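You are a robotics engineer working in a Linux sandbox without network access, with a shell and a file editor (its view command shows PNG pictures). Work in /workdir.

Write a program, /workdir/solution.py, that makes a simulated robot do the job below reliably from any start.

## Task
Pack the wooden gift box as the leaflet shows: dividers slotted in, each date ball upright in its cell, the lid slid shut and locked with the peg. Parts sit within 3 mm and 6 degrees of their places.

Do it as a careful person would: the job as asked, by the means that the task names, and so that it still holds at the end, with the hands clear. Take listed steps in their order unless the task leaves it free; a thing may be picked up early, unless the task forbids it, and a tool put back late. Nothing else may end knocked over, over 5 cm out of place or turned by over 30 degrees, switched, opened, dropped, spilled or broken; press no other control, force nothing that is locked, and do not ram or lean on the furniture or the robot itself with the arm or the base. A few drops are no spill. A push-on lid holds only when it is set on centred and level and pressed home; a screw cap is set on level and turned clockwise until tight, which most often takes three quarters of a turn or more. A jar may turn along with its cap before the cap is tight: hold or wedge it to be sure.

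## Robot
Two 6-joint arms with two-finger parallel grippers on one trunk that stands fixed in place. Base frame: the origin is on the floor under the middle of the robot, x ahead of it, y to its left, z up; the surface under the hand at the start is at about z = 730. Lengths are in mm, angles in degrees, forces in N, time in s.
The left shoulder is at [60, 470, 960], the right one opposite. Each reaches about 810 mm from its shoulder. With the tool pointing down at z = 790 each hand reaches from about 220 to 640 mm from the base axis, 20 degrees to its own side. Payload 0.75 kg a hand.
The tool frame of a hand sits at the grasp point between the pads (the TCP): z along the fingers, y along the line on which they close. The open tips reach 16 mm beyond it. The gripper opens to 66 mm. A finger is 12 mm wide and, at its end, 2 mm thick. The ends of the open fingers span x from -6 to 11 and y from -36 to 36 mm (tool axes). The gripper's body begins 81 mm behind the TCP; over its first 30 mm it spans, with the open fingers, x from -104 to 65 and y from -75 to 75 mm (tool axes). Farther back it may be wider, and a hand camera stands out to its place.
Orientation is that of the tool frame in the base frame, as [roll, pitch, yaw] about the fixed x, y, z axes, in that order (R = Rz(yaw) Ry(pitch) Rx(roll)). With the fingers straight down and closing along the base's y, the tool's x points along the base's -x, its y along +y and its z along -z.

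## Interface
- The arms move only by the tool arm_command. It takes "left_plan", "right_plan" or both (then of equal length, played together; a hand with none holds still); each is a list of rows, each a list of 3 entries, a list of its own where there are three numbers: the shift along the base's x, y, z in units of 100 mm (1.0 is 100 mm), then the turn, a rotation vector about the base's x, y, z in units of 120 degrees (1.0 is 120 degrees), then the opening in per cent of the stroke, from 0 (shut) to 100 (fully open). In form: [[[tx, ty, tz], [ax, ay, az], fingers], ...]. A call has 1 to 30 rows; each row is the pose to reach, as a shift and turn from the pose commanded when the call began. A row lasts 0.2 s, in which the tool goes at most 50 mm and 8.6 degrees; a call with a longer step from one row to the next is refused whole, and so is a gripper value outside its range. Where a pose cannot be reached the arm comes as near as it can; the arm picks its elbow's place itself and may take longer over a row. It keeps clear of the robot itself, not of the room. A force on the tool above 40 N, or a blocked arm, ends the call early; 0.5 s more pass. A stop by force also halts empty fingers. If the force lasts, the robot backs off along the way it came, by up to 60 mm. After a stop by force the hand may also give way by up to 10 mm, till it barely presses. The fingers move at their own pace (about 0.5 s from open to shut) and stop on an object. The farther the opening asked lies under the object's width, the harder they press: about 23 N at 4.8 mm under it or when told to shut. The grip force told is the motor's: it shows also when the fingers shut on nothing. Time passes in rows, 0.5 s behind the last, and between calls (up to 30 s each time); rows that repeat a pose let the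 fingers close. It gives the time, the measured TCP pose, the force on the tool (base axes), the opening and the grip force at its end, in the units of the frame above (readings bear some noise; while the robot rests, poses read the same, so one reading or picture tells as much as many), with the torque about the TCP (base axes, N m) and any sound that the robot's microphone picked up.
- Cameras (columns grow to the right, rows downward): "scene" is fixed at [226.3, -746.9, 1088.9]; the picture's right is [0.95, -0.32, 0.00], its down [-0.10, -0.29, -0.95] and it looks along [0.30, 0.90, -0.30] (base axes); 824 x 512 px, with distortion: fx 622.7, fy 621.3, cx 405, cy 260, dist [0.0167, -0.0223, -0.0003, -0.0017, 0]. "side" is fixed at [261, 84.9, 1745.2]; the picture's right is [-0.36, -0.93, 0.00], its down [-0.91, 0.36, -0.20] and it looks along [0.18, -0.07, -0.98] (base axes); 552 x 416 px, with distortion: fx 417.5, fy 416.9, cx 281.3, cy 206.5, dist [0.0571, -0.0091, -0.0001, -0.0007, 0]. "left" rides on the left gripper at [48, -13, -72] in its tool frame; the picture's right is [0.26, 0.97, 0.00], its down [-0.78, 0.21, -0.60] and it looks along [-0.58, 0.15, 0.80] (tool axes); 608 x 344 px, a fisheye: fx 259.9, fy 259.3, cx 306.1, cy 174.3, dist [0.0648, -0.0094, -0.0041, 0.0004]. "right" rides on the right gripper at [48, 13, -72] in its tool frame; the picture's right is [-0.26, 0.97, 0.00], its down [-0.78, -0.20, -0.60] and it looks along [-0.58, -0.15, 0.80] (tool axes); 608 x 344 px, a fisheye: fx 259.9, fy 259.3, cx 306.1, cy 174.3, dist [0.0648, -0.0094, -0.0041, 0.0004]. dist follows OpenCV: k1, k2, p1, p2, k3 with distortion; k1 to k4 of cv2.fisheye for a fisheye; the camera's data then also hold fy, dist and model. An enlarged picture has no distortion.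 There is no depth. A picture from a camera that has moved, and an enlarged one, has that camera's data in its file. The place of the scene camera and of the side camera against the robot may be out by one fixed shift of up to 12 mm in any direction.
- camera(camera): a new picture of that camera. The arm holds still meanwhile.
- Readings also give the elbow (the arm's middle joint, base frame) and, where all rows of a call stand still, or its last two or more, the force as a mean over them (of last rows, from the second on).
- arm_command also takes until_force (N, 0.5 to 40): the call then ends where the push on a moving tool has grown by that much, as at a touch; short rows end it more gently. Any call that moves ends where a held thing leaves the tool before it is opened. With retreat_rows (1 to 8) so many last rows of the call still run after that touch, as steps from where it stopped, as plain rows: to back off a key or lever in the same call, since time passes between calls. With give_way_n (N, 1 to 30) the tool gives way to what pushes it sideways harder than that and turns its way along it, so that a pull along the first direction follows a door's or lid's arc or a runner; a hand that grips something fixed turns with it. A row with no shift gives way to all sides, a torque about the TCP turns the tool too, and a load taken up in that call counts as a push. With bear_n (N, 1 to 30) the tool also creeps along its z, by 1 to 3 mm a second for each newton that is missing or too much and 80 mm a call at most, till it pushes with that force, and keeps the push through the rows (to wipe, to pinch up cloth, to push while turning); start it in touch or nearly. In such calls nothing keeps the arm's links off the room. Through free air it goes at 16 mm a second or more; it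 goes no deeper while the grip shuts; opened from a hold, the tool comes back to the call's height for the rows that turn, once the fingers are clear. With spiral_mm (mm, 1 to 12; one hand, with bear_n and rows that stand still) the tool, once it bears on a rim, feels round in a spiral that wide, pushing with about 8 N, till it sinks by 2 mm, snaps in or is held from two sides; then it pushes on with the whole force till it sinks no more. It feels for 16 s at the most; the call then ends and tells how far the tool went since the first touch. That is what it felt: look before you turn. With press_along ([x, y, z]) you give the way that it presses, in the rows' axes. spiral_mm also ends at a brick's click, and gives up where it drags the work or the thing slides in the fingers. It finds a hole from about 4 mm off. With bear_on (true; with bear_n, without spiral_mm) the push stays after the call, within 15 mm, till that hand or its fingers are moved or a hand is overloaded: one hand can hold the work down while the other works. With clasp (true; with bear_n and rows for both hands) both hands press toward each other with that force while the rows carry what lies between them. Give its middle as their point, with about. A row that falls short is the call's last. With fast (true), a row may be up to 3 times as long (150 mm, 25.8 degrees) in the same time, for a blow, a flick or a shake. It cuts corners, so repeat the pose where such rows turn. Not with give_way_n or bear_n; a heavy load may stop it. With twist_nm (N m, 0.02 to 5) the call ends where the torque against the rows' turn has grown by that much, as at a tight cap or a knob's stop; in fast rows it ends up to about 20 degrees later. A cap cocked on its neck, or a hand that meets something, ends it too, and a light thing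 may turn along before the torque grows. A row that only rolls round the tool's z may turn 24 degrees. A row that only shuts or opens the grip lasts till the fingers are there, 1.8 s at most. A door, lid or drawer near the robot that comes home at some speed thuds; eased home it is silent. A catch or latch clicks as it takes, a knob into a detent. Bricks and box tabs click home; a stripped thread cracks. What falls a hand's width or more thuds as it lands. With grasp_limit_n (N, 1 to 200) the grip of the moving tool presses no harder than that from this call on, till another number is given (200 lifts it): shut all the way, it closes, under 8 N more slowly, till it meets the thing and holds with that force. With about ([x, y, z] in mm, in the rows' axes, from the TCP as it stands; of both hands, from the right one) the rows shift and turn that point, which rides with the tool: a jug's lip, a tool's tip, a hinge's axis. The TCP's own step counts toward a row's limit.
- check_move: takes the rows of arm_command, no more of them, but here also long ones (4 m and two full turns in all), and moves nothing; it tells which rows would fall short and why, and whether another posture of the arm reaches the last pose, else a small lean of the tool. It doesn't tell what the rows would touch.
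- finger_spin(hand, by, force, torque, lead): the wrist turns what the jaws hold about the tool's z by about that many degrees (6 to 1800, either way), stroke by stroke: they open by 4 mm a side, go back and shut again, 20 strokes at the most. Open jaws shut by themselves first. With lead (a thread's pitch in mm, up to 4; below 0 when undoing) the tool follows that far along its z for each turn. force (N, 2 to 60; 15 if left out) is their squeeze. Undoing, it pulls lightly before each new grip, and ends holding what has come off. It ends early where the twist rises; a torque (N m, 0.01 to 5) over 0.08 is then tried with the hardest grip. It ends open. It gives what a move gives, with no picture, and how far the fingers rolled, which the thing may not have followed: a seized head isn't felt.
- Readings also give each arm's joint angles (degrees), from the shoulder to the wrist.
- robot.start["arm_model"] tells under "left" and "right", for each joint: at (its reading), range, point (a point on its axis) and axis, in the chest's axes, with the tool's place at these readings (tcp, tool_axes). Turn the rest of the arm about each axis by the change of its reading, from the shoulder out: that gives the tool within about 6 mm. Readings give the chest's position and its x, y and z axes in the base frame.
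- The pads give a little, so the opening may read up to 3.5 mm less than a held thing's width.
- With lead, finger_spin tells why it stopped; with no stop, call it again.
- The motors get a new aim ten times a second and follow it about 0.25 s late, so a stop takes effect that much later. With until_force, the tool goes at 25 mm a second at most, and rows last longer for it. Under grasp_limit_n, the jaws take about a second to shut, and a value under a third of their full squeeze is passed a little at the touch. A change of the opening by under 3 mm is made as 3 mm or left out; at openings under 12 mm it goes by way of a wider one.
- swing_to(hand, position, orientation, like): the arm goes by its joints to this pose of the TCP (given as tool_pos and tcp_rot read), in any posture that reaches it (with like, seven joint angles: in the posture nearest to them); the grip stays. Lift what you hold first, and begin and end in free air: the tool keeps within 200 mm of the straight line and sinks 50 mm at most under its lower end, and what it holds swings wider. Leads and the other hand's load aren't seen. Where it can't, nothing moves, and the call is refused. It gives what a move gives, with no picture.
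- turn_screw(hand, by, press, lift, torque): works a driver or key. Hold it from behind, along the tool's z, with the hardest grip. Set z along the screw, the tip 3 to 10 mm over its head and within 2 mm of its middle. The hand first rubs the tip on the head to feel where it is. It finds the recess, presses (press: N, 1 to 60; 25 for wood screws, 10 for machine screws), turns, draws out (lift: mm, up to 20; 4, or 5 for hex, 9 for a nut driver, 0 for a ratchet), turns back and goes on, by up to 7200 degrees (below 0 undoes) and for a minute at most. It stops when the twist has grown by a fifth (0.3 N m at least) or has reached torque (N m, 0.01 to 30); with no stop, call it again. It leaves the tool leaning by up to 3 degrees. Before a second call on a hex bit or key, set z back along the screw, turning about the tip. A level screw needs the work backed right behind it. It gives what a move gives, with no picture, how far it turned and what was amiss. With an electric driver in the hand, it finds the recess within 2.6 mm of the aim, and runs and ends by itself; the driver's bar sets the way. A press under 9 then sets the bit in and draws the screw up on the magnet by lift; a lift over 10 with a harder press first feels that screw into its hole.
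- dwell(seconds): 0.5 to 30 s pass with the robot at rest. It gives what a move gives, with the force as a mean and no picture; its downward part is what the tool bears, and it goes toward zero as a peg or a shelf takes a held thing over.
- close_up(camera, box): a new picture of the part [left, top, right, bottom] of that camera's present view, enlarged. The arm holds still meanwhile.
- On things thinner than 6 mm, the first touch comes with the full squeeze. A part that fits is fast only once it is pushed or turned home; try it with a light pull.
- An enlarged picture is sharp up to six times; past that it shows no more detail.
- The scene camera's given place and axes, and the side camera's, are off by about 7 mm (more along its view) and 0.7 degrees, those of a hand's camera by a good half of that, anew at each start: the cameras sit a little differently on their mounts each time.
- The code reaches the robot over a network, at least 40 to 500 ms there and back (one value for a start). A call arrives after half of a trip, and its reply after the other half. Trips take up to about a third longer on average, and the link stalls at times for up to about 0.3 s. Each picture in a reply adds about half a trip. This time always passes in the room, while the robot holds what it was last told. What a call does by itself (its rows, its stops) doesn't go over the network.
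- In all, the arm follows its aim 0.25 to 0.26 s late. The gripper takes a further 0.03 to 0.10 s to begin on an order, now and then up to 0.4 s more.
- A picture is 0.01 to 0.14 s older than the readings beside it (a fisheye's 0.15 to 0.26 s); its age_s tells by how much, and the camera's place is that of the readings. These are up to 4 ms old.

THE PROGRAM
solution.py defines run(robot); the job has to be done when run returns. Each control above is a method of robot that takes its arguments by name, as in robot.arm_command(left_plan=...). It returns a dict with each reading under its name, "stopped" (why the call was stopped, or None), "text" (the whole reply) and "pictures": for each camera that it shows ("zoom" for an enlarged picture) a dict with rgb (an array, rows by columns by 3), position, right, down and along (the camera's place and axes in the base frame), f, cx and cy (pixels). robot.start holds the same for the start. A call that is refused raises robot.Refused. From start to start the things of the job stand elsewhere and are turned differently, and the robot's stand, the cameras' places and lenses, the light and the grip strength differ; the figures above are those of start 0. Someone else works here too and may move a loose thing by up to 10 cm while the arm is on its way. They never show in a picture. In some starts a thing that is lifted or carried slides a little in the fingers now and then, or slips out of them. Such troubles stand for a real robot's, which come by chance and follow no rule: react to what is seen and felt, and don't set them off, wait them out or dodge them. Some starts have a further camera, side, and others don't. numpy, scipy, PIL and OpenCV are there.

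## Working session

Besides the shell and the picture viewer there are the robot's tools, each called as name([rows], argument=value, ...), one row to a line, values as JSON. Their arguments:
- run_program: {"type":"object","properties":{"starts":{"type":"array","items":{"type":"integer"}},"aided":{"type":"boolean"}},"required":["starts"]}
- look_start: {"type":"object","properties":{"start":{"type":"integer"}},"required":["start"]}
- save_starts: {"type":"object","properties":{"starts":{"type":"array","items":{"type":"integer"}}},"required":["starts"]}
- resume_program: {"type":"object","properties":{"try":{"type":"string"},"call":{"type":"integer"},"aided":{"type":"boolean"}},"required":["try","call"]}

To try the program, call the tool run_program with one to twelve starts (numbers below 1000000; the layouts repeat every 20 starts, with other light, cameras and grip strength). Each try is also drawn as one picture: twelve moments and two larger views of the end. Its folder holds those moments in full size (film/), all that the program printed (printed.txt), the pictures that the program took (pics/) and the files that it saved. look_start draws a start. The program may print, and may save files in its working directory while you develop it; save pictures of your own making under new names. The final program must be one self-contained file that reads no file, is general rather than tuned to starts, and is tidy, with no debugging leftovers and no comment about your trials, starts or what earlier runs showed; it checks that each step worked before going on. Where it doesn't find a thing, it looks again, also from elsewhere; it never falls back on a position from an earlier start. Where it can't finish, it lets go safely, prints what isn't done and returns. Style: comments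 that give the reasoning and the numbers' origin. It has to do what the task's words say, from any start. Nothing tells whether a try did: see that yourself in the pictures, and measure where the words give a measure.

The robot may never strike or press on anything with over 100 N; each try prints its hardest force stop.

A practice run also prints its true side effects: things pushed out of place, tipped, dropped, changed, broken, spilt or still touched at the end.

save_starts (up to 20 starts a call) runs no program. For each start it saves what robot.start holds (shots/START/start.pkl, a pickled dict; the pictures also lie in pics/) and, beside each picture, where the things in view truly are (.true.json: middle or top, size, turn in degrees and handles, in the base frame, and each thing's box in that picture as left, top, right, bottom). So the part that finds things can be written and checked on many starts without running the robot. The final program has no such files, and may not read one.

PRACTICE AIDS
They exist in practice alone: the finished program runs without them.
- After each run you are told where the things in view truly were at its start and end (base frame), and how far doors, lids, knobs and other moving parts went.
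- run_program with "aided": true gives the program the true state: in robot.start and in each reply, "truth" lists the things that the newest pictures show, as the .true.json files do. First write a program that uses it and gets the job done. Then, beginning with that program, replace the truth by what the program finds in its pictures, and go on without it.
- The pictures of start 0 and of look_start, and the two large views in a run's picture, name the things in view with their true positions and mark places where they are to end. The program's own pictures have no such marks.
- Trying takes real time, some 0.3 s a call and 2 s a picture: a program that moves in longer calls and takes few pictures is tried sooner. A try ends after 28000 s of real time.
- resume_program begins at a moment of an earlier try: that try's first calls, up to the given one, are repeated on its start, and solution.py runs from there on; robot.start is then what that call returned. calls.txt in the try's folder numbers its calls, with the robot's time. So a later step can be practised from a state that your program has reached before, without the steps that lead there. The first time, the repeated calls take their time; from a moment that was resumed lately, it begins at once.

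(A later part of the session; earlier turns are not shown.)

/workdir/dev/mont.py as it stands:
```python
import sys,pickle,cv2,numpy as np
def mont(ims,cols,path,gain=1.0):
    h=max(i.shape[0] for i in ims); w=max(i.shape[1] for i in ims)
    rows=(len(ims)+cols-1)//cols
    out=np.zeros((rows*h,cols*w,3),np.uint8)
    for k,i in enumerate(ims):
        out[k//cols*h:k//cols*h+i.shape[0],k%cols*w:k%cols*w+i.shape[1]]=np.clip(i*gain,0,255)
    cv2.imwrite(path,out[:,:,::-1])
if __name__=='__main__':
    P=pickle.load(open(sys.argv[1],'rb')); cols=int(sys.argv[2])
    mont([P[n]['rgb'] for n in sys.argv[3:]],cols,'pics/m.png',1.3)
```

```bash
cd /workdir; wc -l src/* dev/*.py; cat src/a_base.py src/b_view.py
```

```text
   61 src/a_base.py
  255 src/b_view.py
   78 src/c_shapes.py
  210 src/d_arm.py
   69 src/e_find.py
   12 dev/a1.py
   17 dev/a2.py
   18 dev/a3.py
   17 dev/a4.py
    7 dev/a5.py
   20 dev/boxfit.py
   34 dev/dims.py
   25 dev/e1.py
   32 dev/e2.py
   28 dev/e3.py
   27 dev/explib.py
   26 dev/fing.py
   47 dev/fing2.py
   48 dev/fing3.py
   28 dev/kin.py
   16 dev/lib.py
   11 dev/mont.py
   49 dev/vis0.py
 1135 total
import itertools

import cv2
import numpy as np
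from scipy.ndimage import gaussian_filter1d
from scipy.optimize import least_squares
from scipy.spatial.transform import Rotation

inv = np.linalg.inv
norm = np.linalg.norm


# ---------------------------------------------------------------- poses (4 x 4, mm and degrees)

def shift(x=0.0, y=0.0, z=0.0):
    pose = np.eye(4)
    pose[:3, 3] = x, y, z
    return pose


def turn(x=0.0, y=0.0, z=0.0):
    """The pose that turns by the rotation vector (x, y, z)."""
    pose = np.eye(4)
    pose[:3, :3] = cv2.Rodrigues(np.radians([x, y, z]))[0]
    return pose


def step_pose(six):
    return shift(*six[:3]) @ turn(*six[3:])


def rotvec(pose):
    return Rotation.from_matrix(pose[:3, :3]).as_rotvec(degrees=True)


def gap(goal, now):
    """Shift and turn, in the axes of the frame that both are given in, that take now to goal."""
    return np.r_[goal[:3, 3] - now[:3, 3], rotvec(goal[:3, :3] @ now[:3, :3].T)]


def moved(pose, six):
    """The inverse of gap: pose shifted, and turned about its own origin, in its parent's axes."""
    new = turn(*six[3:]) @ pose
    new[:3, 3] = pose[:3, 3] + six[:3]
    return new


def put(pose, points):
    return np.asarray(points, float) @ pose[:3, :3].T + pose[:3, 3]


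def heading(pose):
    return np.degrees(np.arctan2(pose[1, 0], pose[0, 0]))


def lean(pose):
    return np.degrees(np.arccos(np.clip(pose[2, 2], -1, 1)))


def unit(vectors):
    return vectors / np.maximum(norm(vectors, axis=-1, keepdims=True), 1e-9)


# ---------------------------------------------------------------- pictures

class View:
    """A picture with its lens. pose is the camera's place as the robot reads it."""

    def __init__(self, picture):
        self.rgb = picture["rgb"]
        self.height, self.width = self.rgb.shape[:2]
        self.focal = np.array([picture["f"], picture.get("fy", picture["f"])])
        self.fisheye = picture.get("model") == "fisheye"
        # A fisheye's centre counts from the corner of the first pixel, not from its middle.
        self.centre = np.array([picture["cx"], picture["cy"]]) - 0.5 * self.fisheye
        self.dist = np.asarray(picture.get("dist", np.zeros(5)), float)
        self.pose = shift(*picture["position"])
        axes = np.array([picture["right"], picture["down"], picture["along"]]).T
        self.pose[:3, :3] = Rotation.from_matrix(axes).as_matrix()
        smooth = cv2.GaussianBlur(self.rgb.astype(np.float32), (0, 0), 0.6)
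        self.colour = smooth + 8  # the 8 keeps the noise of dark pixels out of the ratios
        # All wood is reddish; the robot and the fisheye's corners are broad, dark and grey.
        smooth = cv2.GaussianBlur(smooth, (0, 0), 1.2)
        grey = (smooth[..., 0] < 1.25 * smooth[..., 2] + 4) & (smooth.max(2) < 90)
        grey = cv2.morphologyEx(grey.astype(np.uint8), cv2.MORPH_OPEN, np.ones((7, 7), np.uint8))
        self.blind = cv2.dilate(grey, np.ones((7, 7), np.uint8))
        self.hands = []  # (shape, pose) of the fingers that may stand in the way

    def pixels(self, points):
        """Where points, given in the camera's frame, fall in the picture."""
        k = self.dist
        if self.fisheye:
            radius = np.maximum(np.hypot(points[..., 0], points[..., 1]), 1e-9)
            angle = np.arctan2(radius, points[..., 2])
            a2 = np.minimum(angle, 1.5) ** 2
            bent = angle * (1 + a2 * (k[0] + a2 * (k[1] + a2 * (k[2] + a2 * k[3]))))
            return points[..., :2] * (bent / radius)[..., None] * self.focal + self.centre
        x, y = np.moveaxis(points[..., :2] / np.maximum(points[..., 2:], 1e-3), -1, 0)
        r2 = np.minimum(x * x + y * y, 2.0)
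        gain = 1 + r2 * (k[0] + r2 * k[1])
        flat = np.stack([x * gain + 2 * k[2] * x * y + k[3] * (r2 + 2 * x * x),
                         y * gain + 2 * k[3] * x * y + k[2] * (r2 + 2 * y * y)], -1)
        return flat * self.focal + self.centre

    def rays(self, pixels):
        """Unit rays in the camera's frame through the pixels."""
        pixels = np.asarray(pixels, float)
        flat = (pixels - self.centre) / self.focal
        for _ in range(8):
            if self.fisheye:
                angle = norm(flat, axis=-1, keepdims=True)
                rays = np.concatenate([flat * np.sinc(angle / np.pi), np.cos(angle)], -1)
            else:
                rays = unit(np.concatenate([flat, np.ones_like(flat[..., :1])], -1))
            flat = flat + (pixels - self.pixels(rays)) / self.focal
        return rays

    def sample(self, image, pixels):
        """Bilinear look-up at an (n, m, 2) array of pixels."""
        return cv2.remap(image, pixels.astype(np.float32), None, cv2.INTER_LINEAR,
                         borderMode=cv2.BORDER_REPLICATE)

    def usable(self, pixels):
        """Which pixels lie in the picture and not on the robot."""
        col, row = np.moveaxis(np.rint(np.clip(pixels, -9, 1e4)).astype(int), -1, 0)
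        inside = (col > 1) & (row > 1) & (col < self.width - 2) & (row < self.height - 2)
        return inside & (self.blind[row * inside, col * inside] == 0)

    def map(self, z, middle, half, step=1.0):
        """The picture laid on the level plane at z: colours, usable cells, and the cells' places."""
        ticks = np.arange(-half, half + 0.1, step)
        places = np.stack(np.meshgrid(middle[0] + ticks, middle[1] + ticks, [z], indexing="ij"), -1)[:, :, 0]
        pixels = self.pixels(put(inv(self.pose), places))
        return self.sample(self.colour, pixels), self.usable(pixels), places

    def on_plane(self, pixels, z):
        """Where the rays through the pixels meet the level plane at z."""
        rays = self.rays(pixels) @ self.pose[:3, :3].T
        return self.pose[:3, 3] + rays * (z - self.pose[2, 3]) / np.minimum(rays[..., 2:], -1e-3)

    def fit(self, shape, prior, doubt, others=(), enough=0.75):
        """The pose of a shape near prior; doubt: the prior's standard errors in its own axes."""
        back = inv(self.pose)
        others = [(other, back @ place) for other, place in list(others) + self.hands]
        fit = fit_shape(self, shape, back @ prior, doubt, others, enough)
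        fit.pose = self.pose @ fit.pose
        return fit


# Rough colours of the materials; only their ratios count. ANY stands for a look that isn't known.
WALNUT, BIRCH, FELT, TABLE, GOLD, ANY = range(6)
COLOURS = np.log(np.array([(92, 48, 32), (150, 114, 74), (160, 122, 45), (165, 112, 72),
                           (190, 145, 55), (1, 1, 1)]) + 8.0)
# Shading moves all three channels alike by about 0.2; grain and tint move each by about 0.06.
SCATTER = inv(0.2 ** 2 * np.ones((3, 3)) + 0.06 ** 2 * np.eye(3))


class Shape:
    """A thing as blocks (x range, y range, z range, material) in its own frame, before a ground."""

    def __init__(self, blocks, ground=TABLE, spacing=3.0):
        spans = np.sort(np.array([block[:3] for block in blocks], float), axis=2)
        self.low, self.high = spans[..., 0], spans[..., 1]
        self.material = np.array([block[3] for block in blocks] + [ground])
        points, along = [], []
        for span, material in zip(spans, self.material):
            for axis in range(3 if material != ANY else 0):
                count = int(np.ceil(np.ptp(span[axis]) / spacing))
                ticks = span[axis, 0] + np.ptp(span[axis]) * (np.arange(count) + 0.5) / count
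                ranges = [ticks if other == axis else span[other] for other in range(3)]
                points += list(itertools.product(*ranges))
                along += [np.eye(3)[axis]] * (4 * count)
        self.points, self.along = np.array(points), np.array(along)

    def cast(self, eye, rays):
        """The material that each ray from eye meets first, and how far off (own frame)."""
        rays = np.where(np.abs(rays) < 1e-9, 1e-9, rays).astype(np.float32)
        enter, leave = 0.0, np.inf
        for axis in range(3):
            a = (self.low[:, axis] - eye[axis]).astype(np.float32) / rays[:, axis, None]
            b = (self.high[:, axis] - eye[axis]).astype(np.float32) / rays[:, axis, None]
            enter, leave = np.maximum(enter, np.minimum(a, b)), np.minimum(leave, np.maximum(a, b))
        reach = np.c_[np.where(enter < leave, enter, np.inf), np.full(len(rays), 1e5)]
        return self.material[reach.argmin(1)], reach.min(1)

    def edges(self, view, pose, others=()):
        """Points of the edges that part two materials in the view.

        Gives the points, their pixels, the normals there and the colour step along each normal.
        others holds (shape, pose) of things around; all poses are in the camera's frame.
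        """
        keep = view.usable(view.pixels(put(pose, self.points)))
        points, along = self.points[keep], self.along[keep]
        eye = inv(pose)[:3, 3]
        rays, distance = unit(points - eye), norm(points - eye, axis=1)
        across = unit(np.cross(rays, along))
        # Rays just beside an edge, and 1.5 pixels off, tell what is seen on its two sides.
        beside = np.vstack([unit(rays + across * k / view.focal[0]) for k in (0.3, -0.3, 1.5, -1.5)])
        material, reach = self.cast(eye, beside)
        for shape, place in others:
            link = inv(place) @ pose
            theirs, their_reach = shape.cast(inv(place)[:3, 3], beside @ link[:3, :3].T)
            material = np.where(their_reach < reach, theirs, material)
            reach = np.minimum(reach, their_reach)
        plus, minus, far_plus, far_minus = material.reshape(4, -1)
        keep = (plus != minus) & (plus == far_plus) & (minus == far_minus)
        keep &= (plus != ANY) & (minus != ANY) & (reach.reshape(4, -1)[:2].min(0) > distance - 2)
        keep &= np.abs((rays * along).sum(1)) < 0.97
        points, along, across = points[keep], along[keep], across[keep]
        pixels = view.pixels(put(pose, points))
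        normals = unit(view.pixels(put(pose, points + 0.1 * along)) - pixels)[:, ::-1] * (1, -1)
        aside = view.pixels(put(pose, points + 0.1 * across)) - pixels
        normals *= np.sign((normals * aside).sum(1))[:, None]
        return points, pixels, normals, COLOURS[plus[keep]] - COLOURS[minus[keep]]


def edge_profiles(view, pixels, normals, steps, reach):
    """How well the colour step at each half pixel along each normal matches the expected one."""
    ticks = np.arange(-2 * reach - 2, 2 * reach + 3) / 2
    lines = pixels[:, None] + normals[:, None] * ticks[:, None]
    tangents = (normals[:, ::-1] * (1, -1))[:, None]
    colour = sum(view.sample(view.colour, lines + k * tangents) for k in (-1.2, 0, 1.2)) / 3
    # Ratios are the same under any exposure or tint. A logarithm would draw a blurred edge toward
    # its dark side, so the short profiles that place an edge are divided by their mean instead.
    colour = colour / colour.mean(1, keepdims=True) if reach < 5 else np.log(colour)
    weights = steps @ SCATTER
    level = np.einsum("nmc,nc->nm", colour, weights / (weights * steps).sum(1, keepdims=True))
    return (level[:, 4:] - level[:, :-4]) * view.usable(lines[:, 2:-2])


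def pixel_slopes(view, pose, points, pixels, normals):
    """Pixels that each edge point moves along its normal for a mm or degree of the pose."""
    return np.array([((view.pixels(put(pose @ step_pose(0.01 * e), points)) - pixels)
                      * normals).sum(1) / 0.01 for e in np.eye(6)]).T


class Fit:
    """A fitted pose; share: the part of the expected edges found; spread: its standard errors."""

    def __init__(self, pose, share=0.0, count=0, spread=np.full(6, np.inf)):
        self.pose, self.share, self.count, self.spread = pose, share, count, spread


def search_pose(view, shape, pose, doubt, others, rng):
    """Cross-entropy search for the pose that lays the most edges on matching colour steps."""
    points, pixels, normals, steps = shape.edges(view, pose, others)
    if len(points) < 12:
        return pose
    pick = rng.permutation(len(points))[:400]
    points, pixels, normals, steps = points[pick], pixels[pick], normals[pick], steps[pick]
    slopes = pixel_slopes(view, pose, points, pixels, normals)
    reach = int(np.clip(3 * np.median(norm(slopes * doubt, axis=1)), 5, 70))
    match = np.tanh(2.5 * np.maximum(edge_profiles(view, pixels, normals, steps, reach) - 0.08, 0))
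    match[:, [0, -1]] = 0
    mean, root = np.zeros(6), np.diag(doubt)
    for _ in range(14):
        blur = np.clip(0.35 * np.median(norm(slopes @ root, axis=1)), 0.5, 8)
        soft = gaussian_filter1d(match, 2 * blur, axis=1, mode="constant") * np.sqrt(blur)
        tries = mean + rng.standard_normal((700, 6)) @ root.T
        index = np.clip(np.rint(2 * (tries @ slopes.T + reach)).astype(int), 0, 4 * reach)
        score = soft[np.arange(len(points)), index].mean(1) - 0.002 * ((tries / doubt) ** 2).sum(1)
        best = tries[np.argsort(-score)[:45]]
        spread = 0.75 * np.cov(best.T) + 0.25 * root @ root.T
        mean, root = best.mean(0), np.linalg.cholesky(spread + 1e-12 * np.eye(6))
    return pose @ step_pose(mean)


def edge_offsets(view, pixels, normals, steps, reach):
    """Sub-pixel offset of the matching step near each edge point, and whether there is one."""
    match = edge_profiles(view, pixels, normals, steps, reach)
    ticks = np.arange(-2 * reach, 2 * reach + 1) / 2
    peak = (match * np.exp(-(ticks / reach) ** 2))[:, 1:-1].argmax(1) + 1
    rows = np.arange(len(match))
    for _ in range(2):
        peak = np.clip(peak + np.sign(match[rows, peak + 1] - match[rows, peak]).clip(0)
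                       - np.sign(match[rows, peak - 1] - match[rows, peak]).clip(0),
                       1, len(ticks) - 2).astype(int)
    left, top, right = (match[rows, peak + k] for k in (-1, 0, 1))
    fine = 0.25 * (left - right) / np.minimum(left - 2 * top + right, -1e-6)
    return ticks[peak] + np.clip(fine, -0.5, 0.5), (top > 0.14) & (top >= np.maximum(left, right))


def polish_pose(view, shape, pose, prior, doubt, others):
    """Robust least squares on the sub-pixel edges, held loosely to the prior pose."""
    for reach in (4, 3, 2):
        points, pixels, normals, steps = shape.edges(view, pose, others)
        if len(points) < 12:
            return Fit(pose)
        offsets, found = edge_offsets(view, pixels, normals, steps, reach)
        slopes = pixel_slopes(view, pose, points, pixels, normals)
        link = inv(pose) @ prior
        back, six = np.r_[link[:3, 3], rotvec(link)], np.zeros(6)
        for _ in range(6):
            # Neighbouring edge points err alike, so each counts as if it were good to 1 pixel.
            weights = found / (1 + ((offsets - slopes @ six) / (0.25 * reach)) ** 2)
            normal = slopes.T @ (slopes * weights[:, None]) + np.diag(doubt ** -2.0)
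            six = np.linalg.solve(normal, slopes.T @ (weights * offsets) + back / doubt ** 2)
        pose = pose @ step_pose(six)
    good = found & (np.abs(offsets - slopes @ six) < 1.0)
    return Fit(pose, good.mean(), int(good.sum()), np.sqrt(np.diag(inv(normal))))


def fit_shape(view, shape, prior, doubt, others=(), enough=0.7):
    """Search, then polish, with new random tries until enough of the edges are found."""
    doubt = np.array(doubt, float)
    best = Fit(prior)
    for seed in range(4):
        rng = np.random.default_rng(seed)
        pose = search_pose(view, shape, prior, doubt, others, rng)
        pose = search_pose(view, shape, pose, 0.35 * doubt, others, rng)
        fit = polish_pose(view, shape, pose, prior, doubt, others)
        if fit.count * fit.share > best.count * best.share:
            best = fit
        if best.share >= enough:
            break
    return best
```

```bash
cd /workdir; cat src/c_shapes.py src/d_arm.py
```

```text
# ---------------------------------------------------------------- the things

# The box's frame lies on the table under the middle of the inside: x toward the far wall, y toward
# the low wall that the lid comes in over. Sizes are measured in hand camera pictures.
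INSIDE_X, INSIDE_Y = 82.0, 91.0
FLOOR_Z, LINER_Z, SILL_Z, RIM_Z = 6.0, 30.0, 46.0, 55.0
SLOT_X, SLOT_Y = 26.5, 29.5


def box_blocks():
    """The empty box as it looks: its rounded edges show about 0.7 mm lower than the faces lie."""
    x, y, liner, slot = 81.7, 90.8, 3.6, 1.9
    blocks = [((-91, 91), (-99.9, 105.1), (0, 5), WALNUT),
              ((liner - x, x - liner), (liner - y, y - liner), (5, 5.9), FELT),
              ((-91, 91), (-99.9, -y), (0, 54.2), WALNUT),
              ((-91, 91), (y, 105.1), (0, 45.3), WALNUT)]
    for s in (-1, 1):
        blocks += [((s * x, s * 91), (-99.9, 89.5), (0, 54.2), WALNUT),
                   ((s * 86, s * 91), (89.5, 105.1), (0, 49.2), WALNUT)]
        for span in ((-x, -SLOT_X - slot), (slot - SLOT_X, SLOT_X - slot), (SLOT_X + slot, x)):
            blocks.append((span, (s * (y - liner), s * y), (5.9, 29.3), BIRCH))
        for span in ((-y, -SLOT_Y - slot), (slot - SLOT_Y, SLOT_Y - slot), (SLOT_Y + slot, y)):
            blocks.append(((s * (x - liner), s * x), span, (5.9, 29.3), BIRCH))
    return blocks


class FingerOutline:
    """The three straight edges of each finger's outline as its own camera sees them (tool frame).

    The numbers come from fitting these edges in pictures at several openings.
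    """

    def __init__(self, opening):
        lines = [((9.1, 1.3, 16), (15.2, 15.3, -15), 24), ((9.1, 0.1, 16), (-0.8, 0.1, 16), 10),
                 ((-0.8, 0.1, 16), (-7.8, 2.0, -4), 24)]
        points, along, inside = [], [], []
        for side, (start, end, count) in itertools.product((-1, 1), lines):
            start, end, middle = (np.array([start, end, (4, 3, 0)]) + (0, opening / 2, 0)) * (1, side, 1)
            points += list(start + np.outer(np.linspace(0.1, 0.92, count), end - start))
            along += [unit(end - start)] * count
            inside += [middle] * count
        self.points, self.along, self.inside = np.array(points), np.array(along), np.array(inside)

    def edges(self, view, pose, others=()):
        pixels = view.pixels(put(pose, self.points))
        ahead = view.pixels(put(pose, self.points + 0.1 * self.along))
        normals = unit(ahead - pixels)[:, ::-1] * (1, -1)
        outward = pixels - view.pixels(put(pose, self.inside))
        normals *= np.sign((normals * outward).sum(1))[:, None]
        step = COLOURS[TABLE] - np.log([53.0, 53.0, 54.0])  # wood against the fingers' grey
        return self.points, pixels, normals, np.tile(step, (len(pixels), 1))


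def hand_shape(opening):
    """The fingers as stacks of blocks, a little too large: what they may hide (tool frame)."""
    blocks = []
    for side in (-1, 1):
        for low, high in zip((11, 5, -2, -10, -20, -30, -45), (17, 11, 5, -2, -10, -20, -30)):
            back = 16 - low
            blocks.append(((-2 - 0.35 * back, 10.5 + 0.2 * back + 9 * (low < -30)),
                           (side * (opening / 2 - 1), side * (opening / 2 + min(2 + 0.45 * back, 24))),
                           (low, high), ANY))
        blocks.append(((-25, 30), (side * (opening / 2 - 1), side * (opening / 2 + 24)), (-81, -36), ANY))
    return Shape(blocks)


# A divider's frame lies in the middle of its lower edge, x along it.
DIVIDER_HEIGHT = 24.0


def divider_blocks(long):
    """A 3 mm board with two 4 mm notches: from the top in a long one, from below in a short one."""
    half, notch, solid = (90.5, SLOT_Y, (0, 12)) if long else (81.5, SLOT_X, (12, 24))
    spans = (-half, -notch - 2), (2 - notch, notch - 2), (notch + 2, half)
    return ([(span, (-1.5, 1.5), (0, 24), BIRCH) for span in spans]
            + [((x - 2, x + 2), (-1.5, 1.5), solid, BIRCH) for x in (-notch, notch)])


# ---------------------------------------------------------------- the arms

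DOWN = turn(y=180)  # the tool with its fingers straight down, closing along y
STROKE = 66.0
JOINTS = [0, 1, 3, 4, 5, 6]  # the third of the seven readings belongs to no joint


class Trouble(Exception):
    """A step can't go on as planned."""


class Chain:
    """An arm's kinematics, from the model that the robot gives."""

    def __init__(self, start, side):
        model = start["arm_model"][side]
        chest = shift(*start["chest position"])
        self.rest = np.array(model["at"])[JOINTS]
        self.range = np.array(model["range"])[JOINTS]
        self.points = put(chest, model["point"])[JOINTS]
        self.axes = unit(np.array(model["axis"])[JOINTS])
        self.tool = chest @ shift(*model["tcp"])
        self.tool[:3, :3] = Rotation.from_matrix(np.array(model["tool_axes"]).T).as_matrix()

    def forward(self, angles):
        """The tool's pose and its Jacobian (mm and degrees for each degree of a joint)."""
        pose, axes, points = np.eye(4), [], []
        for axis, point, angle in zip(self.axes, self.points, angles - self.rest):
            axes.append(pose[:3, :3] @ axis)
            points.append(put(pose, point))
            pose = pose @ shift(*point) @ turn(*(axis * angle)) @ shift(*-point)
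        pose = pose @ self.tool
        return pose, np.c_[np.radians(np.cross(axes, pose[:3, 3] - np.array(points))), axes].T

    def inverse(self, goal, angles):
        """Joint angles for the pose, from a guess; None where the arm is too short."""
        angles = np.array(angles, float)
        for _ in range(40):
            pose, jacobian = self.forward(angles)
            error = gap(goal, pose)
            if np.abs(error).max() < 1e-3:
                return angles
            change = np.linalg.solve(jacobian.T @ jacobian + 1e-4 * np.eye(6), jacobian.T @ error)
            angles += change * min(1, 12 / np.abs(change).max())
        return None


class Arm:
    """One arm, steered joint by joint.

    Two faults of the joints are made up for. Their readings are off by some degrees: offset, found
    from pictures of the box. And each stops short of its command by a lag that depends on the way
    it came: bias and play, learnt from every free move.
    """

    def __init__(self, robot, side):
        self.robot, self.side = robot, side
        self.sign = 1 if side == "left" else -1
        self.chain = Chain(robot.start, side)
        self.offset = np.zeros(6)
        self.play = np.array([0.11, 0.8, 0.35, 0.2, 0.15, 0.15])  # half the dead band, degrees
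        self.bias = np.array([0, -1.1, -0.45, 0, 0, 0])  # its middle: shoulder and elbow sag
        self.fingers = 100.0
        self.read(robot.start)
        self.command = self.pose
        self.eye = inv(self.pose) @ View(robot.start["pictures"][side]).pose

    @property
    def pose(self):
        return self.chain.forward(self.angles + self.offset)[0]

    def read(self, reply):
        self.reply = reply
        told = shift(*reply[self.side + "_tool_pos"])
        told[:3, :3] = Rotation.from_euler("xyz", reply[self.side + "_tcp_rot"], degrees=True).as_matrix()
        # The pose is told more finely than the joint angles are.
        coarse = np.array(reply[self.side + "_joint angles"])[JOINTS]
        fine = self.chain.inverse(told, coarse)
        self.angles = coarse if fine is None else fine
        self.opening = reply[self.side + "_opening"]

    def solve(self, goal, guess=None):
        """Joint readings that put the tool at goal; None if that leaves no room for the lag."""
        guess = self.angles if guess is None else guess
        angles = self.chain.inverse(goal, guess + self.offset)
        if angles is None:
            return None
        angles = angles - self.offset
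        low, high = self.chain.range.T
        # A nearly straight elbow (under 15 degrees) answers small moves with large swings.
        return angles if (angles > low + 3).all() and (angles < high - 2).all() and angles[2] > 15 else None

    def swing(self, goal):
        """Go to a pose given outright; after that the commanded pose is known exactly."""
        reply = self.robot.swing_to(
            hand=self.side, position=goal[:3, 3].tolist(),
            orientation=Rotation.from_matrix(goal[:3, :3]).as_euler("xyz", degrees=True).tolist())
        self.command = goal
        self.read(reply)

    def send(self, poses, **options):
        """Command the poses, one a row."""
        for first in range(0, len(poses), 30):
            batch = poses[first:first + 30]
            gaps = [gap(pose, self.command) for pose in batch]
            rows = [[(g[:3] / 100).tolist(), (g[3:] / 120).tolist(), self.fingers] for g in gaps]
            self.read(self.robot.arm_command(**{self.side + "_plan": rows}, **options))
            self.command = batch[-1]
            if self.reply["stopped"]:
                raise Trouble(f"the {self.side} arm was stopped: {self.reply['stopped']}")

    def follow(self, path, free=True):
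        """Run through rows of joint angles, each joint's command led by its lag."""
        rows, lead, last = [], np.zeros(6), self.angles
        for angles in path:
            # Moves under a quarter of an encoder step (0.09 degrees) aren't worth setting off.
            moving = np.abs(angles - last) > 0.02
            lead = np.where(moving, np.sign(angles - last), lead)
            last = np.where(moving, angles, last)
            rows.append(angles + self.bias + lead * self.play)
        # Once the arm has caught up, the command goes back to mid-band, where it doesn't creep.
        before, pulled = self.angles, rows[-1]
        rows += [pulled, pulled, path[-1] + self.bias]
        self.send([self.chain.forward(row)[0] for row in rows])
        if free:
            # A joint that ran shows its lag; one that stuck only shows that its lag is larger.
            miss = pulled - self.angles - self.bias - lead * self.play
            ran = lead * (self.angles - before) > 0.1
            miss = np.clip(miss * (ran | (miss * lead > 0)) * np.abs(lead), -0.6, 0.6)
            self.bias += 0.45 * miss
            self.play = np.clip(self.play + 0.15 * miss * lead, 0.08, 1.5)

    def move(self, *goals, pace=30.0, free=True):
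        """Go along straight lines through the goals, pace mm or 5 degrees a row at most."""
        path, pose = [self.angles], self.pose
        for goal in goals:
            six = gap(goal, pose)
            count = int(max(1, np.ceil(norm(six[:3]) / pace), np.ceil(norm(six[3:]) / 5)))
            for k in range(1, count + 1):
                path.append(self.solve(moved(pose, six * k / count), path[-1]))
                if path[-1] is None:
                    raise Trouble(f"the {self.side} arm doesn't reach {goal[:3, 3].round()}")
            pose = goal
        self.follow(path[1:], free)

    def settle(self, goal, within=0.5, height=1.0, tries=5):
        """Trim the pose till it is that near to goal, sideways and in height.

        Shoulder and elbow move in jerks of about 1 mm. While the height is right they stay put
        and the wrist trims the place, at the cost of a few tenths of a degree of lean.
        """
        for _ in range(tries):
            pose, jacobian = self.chain.forward(self.angles + self.offset)
            error = gap(goal, pose)
            if norm(error[:2]) < within and abs(error[2]) < height and abs(error[5]) < 0.5 * within:
                return
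            weights = np.array([1, 1, 0.3, 0.5, 0.5, 2])
            joints = [0, 3, 4, 5]
            trim = np.zeros(6)
            trim[joints] = np.linalg.lstsq(jacobian[:, joints] * weights[:, None], error * weights, None)[0]
            left = error - jacobian @ trim
            if abs(left[2]) < height and norm(left[3:]) < 0.8:
                self.follow([self.angles + trim])
            else:
                self.move(goal)

    def grip(self, opening, **options):
        self.fingers = 100 * opening / STROKE
        self.send([self.command] * 3, **options)

    def look(self, box=None):
        """A picture from the hand camera, or an enlarged part of one, at the corrected pose."""
        if box is None:
            view = View(self.robot.camera(camera=self.side)["pictures"][self.side])
        else:
            view = View(self.robot.close_up(camera=self.side, box=box)["pictures"]["zoom"])
        view.pose = self.pose @ self.eye
        view.hands = [(hand_shape(self.opening), self.pose)]
        return view

    def calibrate_eye(self):
        """Find the camera's true place on the hand from the outline of the open fingers."""
        view = self.look([180, 60, 440, 260])  # the part of the picture that holds both tips
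        view.blind[:] = 0
        fit = view.fit(FingerOutline(self.opening), self.pose, [3, 3, 4, 0.3, 0.3, 0.3])
        if fit.share > 0.65:
            self.eye = inv(fit.pose) @ view.pose
        return fit.share > 0.65

    def calibrate_joints(self, sightings, place, trust):
        """Joint offsets under which all sightings show one thing standing level on the table.

        A sighting holds the joint readings, and the fitted pose in the tool's frame with its
        standard errors. place is where the thing is thought to be, to within trust mm.
        """
        def misfit(values):
            thing = place @ shift(*values[6:8]) @ turn(z=values[8])
            # The offsets are known to turn the tool by some degrees yet shift it only by some mm.
            rows = [values[:6] / [1.5, 1, 1, 4, 4, 4], values[6:] / [trust, trust, 0.5 * trust]]
            for angles, seen, spread in sightings:
                tool = self.chain.forward(angles + values[:6])[0]
                rows.append(gap(tool @ seen, thing) / (spread + [0.7, 0.7, 0.7, 0.2, 0.2, 0.2]))
                rows.append(gap(tool, self.chain.forward(angles)[0])[:3] / (8 * len(sightings)))
            return np.concatenate(rows)

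        values = least_squares(misfit, np.r_[self.offset, 0, 0, 0], loss="soft_l1").x
        self.offset = values[:6]
        return place @ shift(*values[6:8]) @ turn(z=values[8])
```

```bash
cd /workdir; cat src/e_find.py dev/e3.py dev/lib.py dev/mk.sh dev/dims.py; ls runs
```

```text
# ---------------------------------------------------------------- finding things

TABLE_Z = 730.0
TRAY_Z = 740.0  # top of the tray and of the board


def upright(pose, z):
    """The level pose at height z with the same place and heading."""
    return shift(pose[0, 3], pose[1, 3], z) @ turn(z=heading(pose))


def blobs(mask, least):
    """(area, centre pixel) of the patches of a mask, the largest first."""
    _, _, stats, centres = cv2.connectedComponentsWithStats(mask.astype(np.uint8))
    found = [(area, centre) for area, centre in zip(stats[1:, 4], centres[1:]) if area >= least]
    return sorted(found, key=lambda blob: -blob[0])


def find_box(view, shape, others=()):
    """Look for the box anywhere in a view, from its felt floor: the one broad yellow patch."""
    colour, usable, places = view.map(TABLE_Z + 15, (470, 30), 260, 2.0)
    red, green, blue = np.moveaxis(np.log(colour), -1, 0)
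    yellow = 2 * green - red - blue
    # Felt lies about 0.6 above any of the woods in this measure, whatever the camera's tint.
    felt = usable & (yellow > np.median(yellow[usable]) + 0.3)
    felt = cv2.morphologyEx(felt.astype(np.uint8), cv2.MORPH_OPEN, np.ones((3, 3), np.uint8))
    felt = cv2.morphologyEx(felt, cv2.MORPH_CLOSE, np.ones((9, 9), np.uint8))
    best = Fit(np.eye(4))
    for _, (col, row) in blobs(felt, 800)[:2]:
        x, y, _ = places[int(row), int(col)]
        for angle in (0, -12, 12, -24, 24):
            fit = view.fit(shape, shift(x, y, TABLE_Z) @ turn(z=angle), [12, 12, 10, 3.5, 3.5, 5], others)
            if fit.count * fit.share > best.count * best.share:
                best = fit
            if best.share > 0.78 and best.count > 250:
                return best
    return best


def find_dividers(view, middle):
    """Fits (with whether it is a long one) of the dividers that stand near middle."""
    colour, usable, places = view.map(TRAY_Z + DIVIDER_HEIGHT - 3, middle, 170)
    green = cv2.GaussianBlur(np.log(colour[..., 1]), (0, 0), 1.0)
    size = len(green)
    scores = []
    for angle in range(-30, 31, 2):
        # Turned so that a divider runs along a row, it is a pale ridge about 160 mm long.
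        spin = cv2.getRotationMatrix2D((size // 2, size // 2), -angle, 1)
        turned = cv2.warpAffine(green, spin, (size, size))
        valid = cv2.warpAffine(usable.astype(np.float32), spin, (size, size))
        ridge = turned - np.maximum(np.roll(turned, 10, 0), np.roll(turned, -10, 0))
        score = cv2.blur(np.clip(ridge, -0.1, 0.4) * valid, (171, 1))
        scores.append(cv2.warpAffine(score, spin, (size, size), flags=cv2.WARP_INVERSE_MAP))
    scores = np.array(scores)
    shapes = {long: Shape(divider_blocks(long), WALNUT, 2.0) for long in (True, False)}
    found = []
    while len(found) < 4 and scores.max() > 0.12:
        index, row, col = np.unravel_index(scores.argmax(), scores.shape)
        guess = shift(*places[row, col, :2], TRAY_Z) @ turn(z=90 + 2 * index - 30)
        fits = [(view.fit(shape, guess, [12, 3, 2, 1, 0.5, 1.5], enough=0.9), long)
                for long, shape in shapes.items()]
        fit, long = max(fits, key=lambda pair: pair[0].share)
        if fit.share > 0.6 and fit.count > 60:
            found.append((fit, long))
        local = np.abs(put(inv(guess), places))
        scores[:, (local[..., 0] < 170) & (local[..., 1] < 14)] = 0
    return found
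import pickle
np.set_printoptions(precision=2,suppress=True,linewidth=200)
def run(robot):
    out={}
    L=Arm(robot,'left'); R=Arm(robot,'right')
    L.swing(shift(440,110,950)@turn(y=10)@DOWN); R.swing(shift(420,-300,900)@DOWN)
    for A in (L,R): print(A.calibrate_eye(),A.eye[:3,3])
    S=Shape(box_blocks())
    def truth(name='box'):
        r=robot.camera(camera='scene'); print([(t['centre'],t['yaw'],t['tilt']) for t in r['truth'] if name in t['name']])
    f=find_box(L.look(),S); sg=[]; W=upright(f.pose,TABLE_Z)
    def sight(A,f,trust):
        sg.append((A.angles,inv(A.pose)@f.pose,f.spread)); Wn=A.calibrate_joints(sg,W,trust); print('%.2f'%f.share,f.count,A.offset,Wn[:3,3],round(heading(Wn),2),gap(A.pose@sg[-1][1],Wn)); return Wn
    W=sight(L,f,50)
    for g in (shift(-110,60,170)@turn(z=-25)@DOWN, shift(-20,150,150)@turn(z=-80)@DOWN,shift(-86,20,130)@turn(x=-15)@turn(z=-90)@DOWN):
        L.move(W@g); W=sight(L,L.look().fit(S,W,[6,6,3,1,1,2]),50)
    truth()
    G=shift(-86,0,47)@turn(x=-15)@turn(z=-90)@DOWN
    L.grip(30); L.move(W@shift(0,0,35)@G); L.move(W@G,pace=12); L.settle(W@G,1.5,2); L.grip(0)
    T=shift(380,28,730)
    L.move(T@inv(W)@L.pose,pace=8,free=False); L.grip(30); L.move(shift(0,0,60)@L.pose); L.grip(66); truth()
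    L.move(T@shift(0,90,160)@turn(z=-90)@DOWN); f=L.look().fit(S,T,[5,5,1,.5,.5,3]); W=f.pose; print(f.share,gap(W,T))
    L.move(shift(390,350,930)@turn(z=-90)@DOWN); v=L.look(); out['rack']=v
    for f,l in find_dividers(v,(390,300)): print(l,'%.2f'%f.share,f.count,f.pose[:3,3],round(heading(f.pose),1),f.spread)
    L.move(shift(400,300,930)@turn(y=20)@DOWN); v=L.look(); out['rack2']=v
    for f,l in find_dividers(v,(390,300)): print(l,'%.2f'%f.share,f.count,f.pose[:3,3],round(heading(f.pose),1),f.spread)
    for v in out.values(): v.hands=[]
    pickle.dump({k:dict(v.__dict__) for k,v in out.items()},open('out.pkl','wb'))
import glob,pickle,sys,time,json,os
sys.path.insert(0,'/workdir/dev')
for f in sorted(glob.glob('/workdir/src/[a-y]_*.py')): exec(compile(open(f).read(),f,'exec'))
from mont import mont
np.set_printoptions(precision=2,suppress=True,linewidth=200)
def draw(v,items,scale=1,gain=1.3,crop=None,others=()):
    im=np.clip(v.rgb*gain,0,255).astype(np.uint8); x0=y0=0
    if crop: x0,y0,x1,y1=crop; im=im[y0:y1,x0:x1]
    im=np.ascontiguousarray(cv2.resize(im,None,fx=scale,fy=scale,interpolation=cv2.INTER_CUBIC))
    for shape,T in items:
        P,px,n,st=shape.edges(v,T,others)
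        if not len(P): continue
        off,found=edge_offsets(v,px,n,st,2)
        for u,ok in zip((px-[x0,y0]+.5)*scale-.5,found&(abs(off)<1)):
            if 0<=u[0]<im.shape[1]-1 and 0<=u[1]<im.shape[0]-1: im[int(round(u[1])),int(round(u[0]))]=(0,255,255) if ok else (255,0,255)
    return im
#!/bin/bash
# usage: mk.sh experiment.py  -> solution.py = library + experiment
cat /workdir/src/[a-y]_*.py "$@" > /workdir/solution.py
from lib import *
def calibrate(blocks,D,free,views,poses,ground=TABLE,iters=5,fixprior={}):
    D=dict(D)
    for it in range(iters):
        S=Shape(blocks(D),ground,spacing=2.03)
        dP=[]
        for k in free:
            d=dict(D); d[k]+=1e-4; dP.append((Shape(blocks(d),ground,spacing=2.03).points-S.points)/1e-4)
        dP=np.array(dP)
        key={tuple(np.r_[p,a].round(6)):i for i,(p,a) in enumerate(zip(S.points,S.along))}
        rows=[];ys=[]; nv=len(views); nd=len(free)
        for j,(v,T) in enumerate(zip(views,poses)):
            P,px,n,st=S.edges(v,T); off,found=edge_offsets(v,px,n,st,4 if it<2 else 3)
            idx=[next(key[k] for k in (tuple(np.r_[p,a].round(6)) for a in np.eye(3)) if k in key) for p in P]
            J=pixel_slopes(v,T,P,px,n)
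            A=np.zeros((len(P),nd+6*nv)); A[:,nd+6*j:nd+6*j+6]=J
            A[:,:nd]=np.einsum('knc,nc->nk',dP[:,idx],J[:,:3])
            rows.append(A[found]); ys.append(off[found])
        A=np.vstack(rows); y=np.concatenate(ys); x=np.zeros(A.shape[1])
        for _ in range(8):
            w=1/(1+((y-A@x)/0.7)**2); H=A.T@(A*w[:,None])+np.eye(A.shape[1])*0.3; x=np.linalg.solve(H,A.T@(w*y))
        for i,k in enumerate(free): D[k]+=x[i]
        poses=[T@step_pose(x[nd+6*j:nd+6*j+6]) for j,T in enumerate(poses)]
        print(it,'med',np.median(abs(y-A@x)).round(3),len(y))
    sd=np.sqrt(np.diag(inv(H)))
    print({k:'%.2f(%.2f)'%(D[k],sd[i]) for i,k in enumerate(free)})
    return D,poses
if __name__=='__main__':
    import boxfit
    P=pickle.load(open('runs/004_start9/pics.pkl','rb')); T=pickle.load(open('dev/boxposes.pkl','rb'))
    names=[n for n in T if '_f' not in n]
    D,poses=calibrate(boxfit.blocks,boxfit.D0,['ix','iy','oyr','oyl','zf','zl','tl','zw','zg','zt','sx','sy','sw','lipy'],[View(P[n]) for n in names],[T[n] for n in names])
    S=Shape(boxfit.blocks(D),spacing=1.5); g=dict(zip(names,poses))
    mont([draw(View(P['scene_box']),[(S,g['scene_box'])],2,crop=(90,90,560,400)),draw(View(P['boxB_z0']),[(S,g['boxB_z0'])],2,crop=(110,80,580,390))],1,'pics/m.png')
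002_start0
003_start0
004_start9
005_start17
005_start9
006_start15
006_start3
007_start3
```

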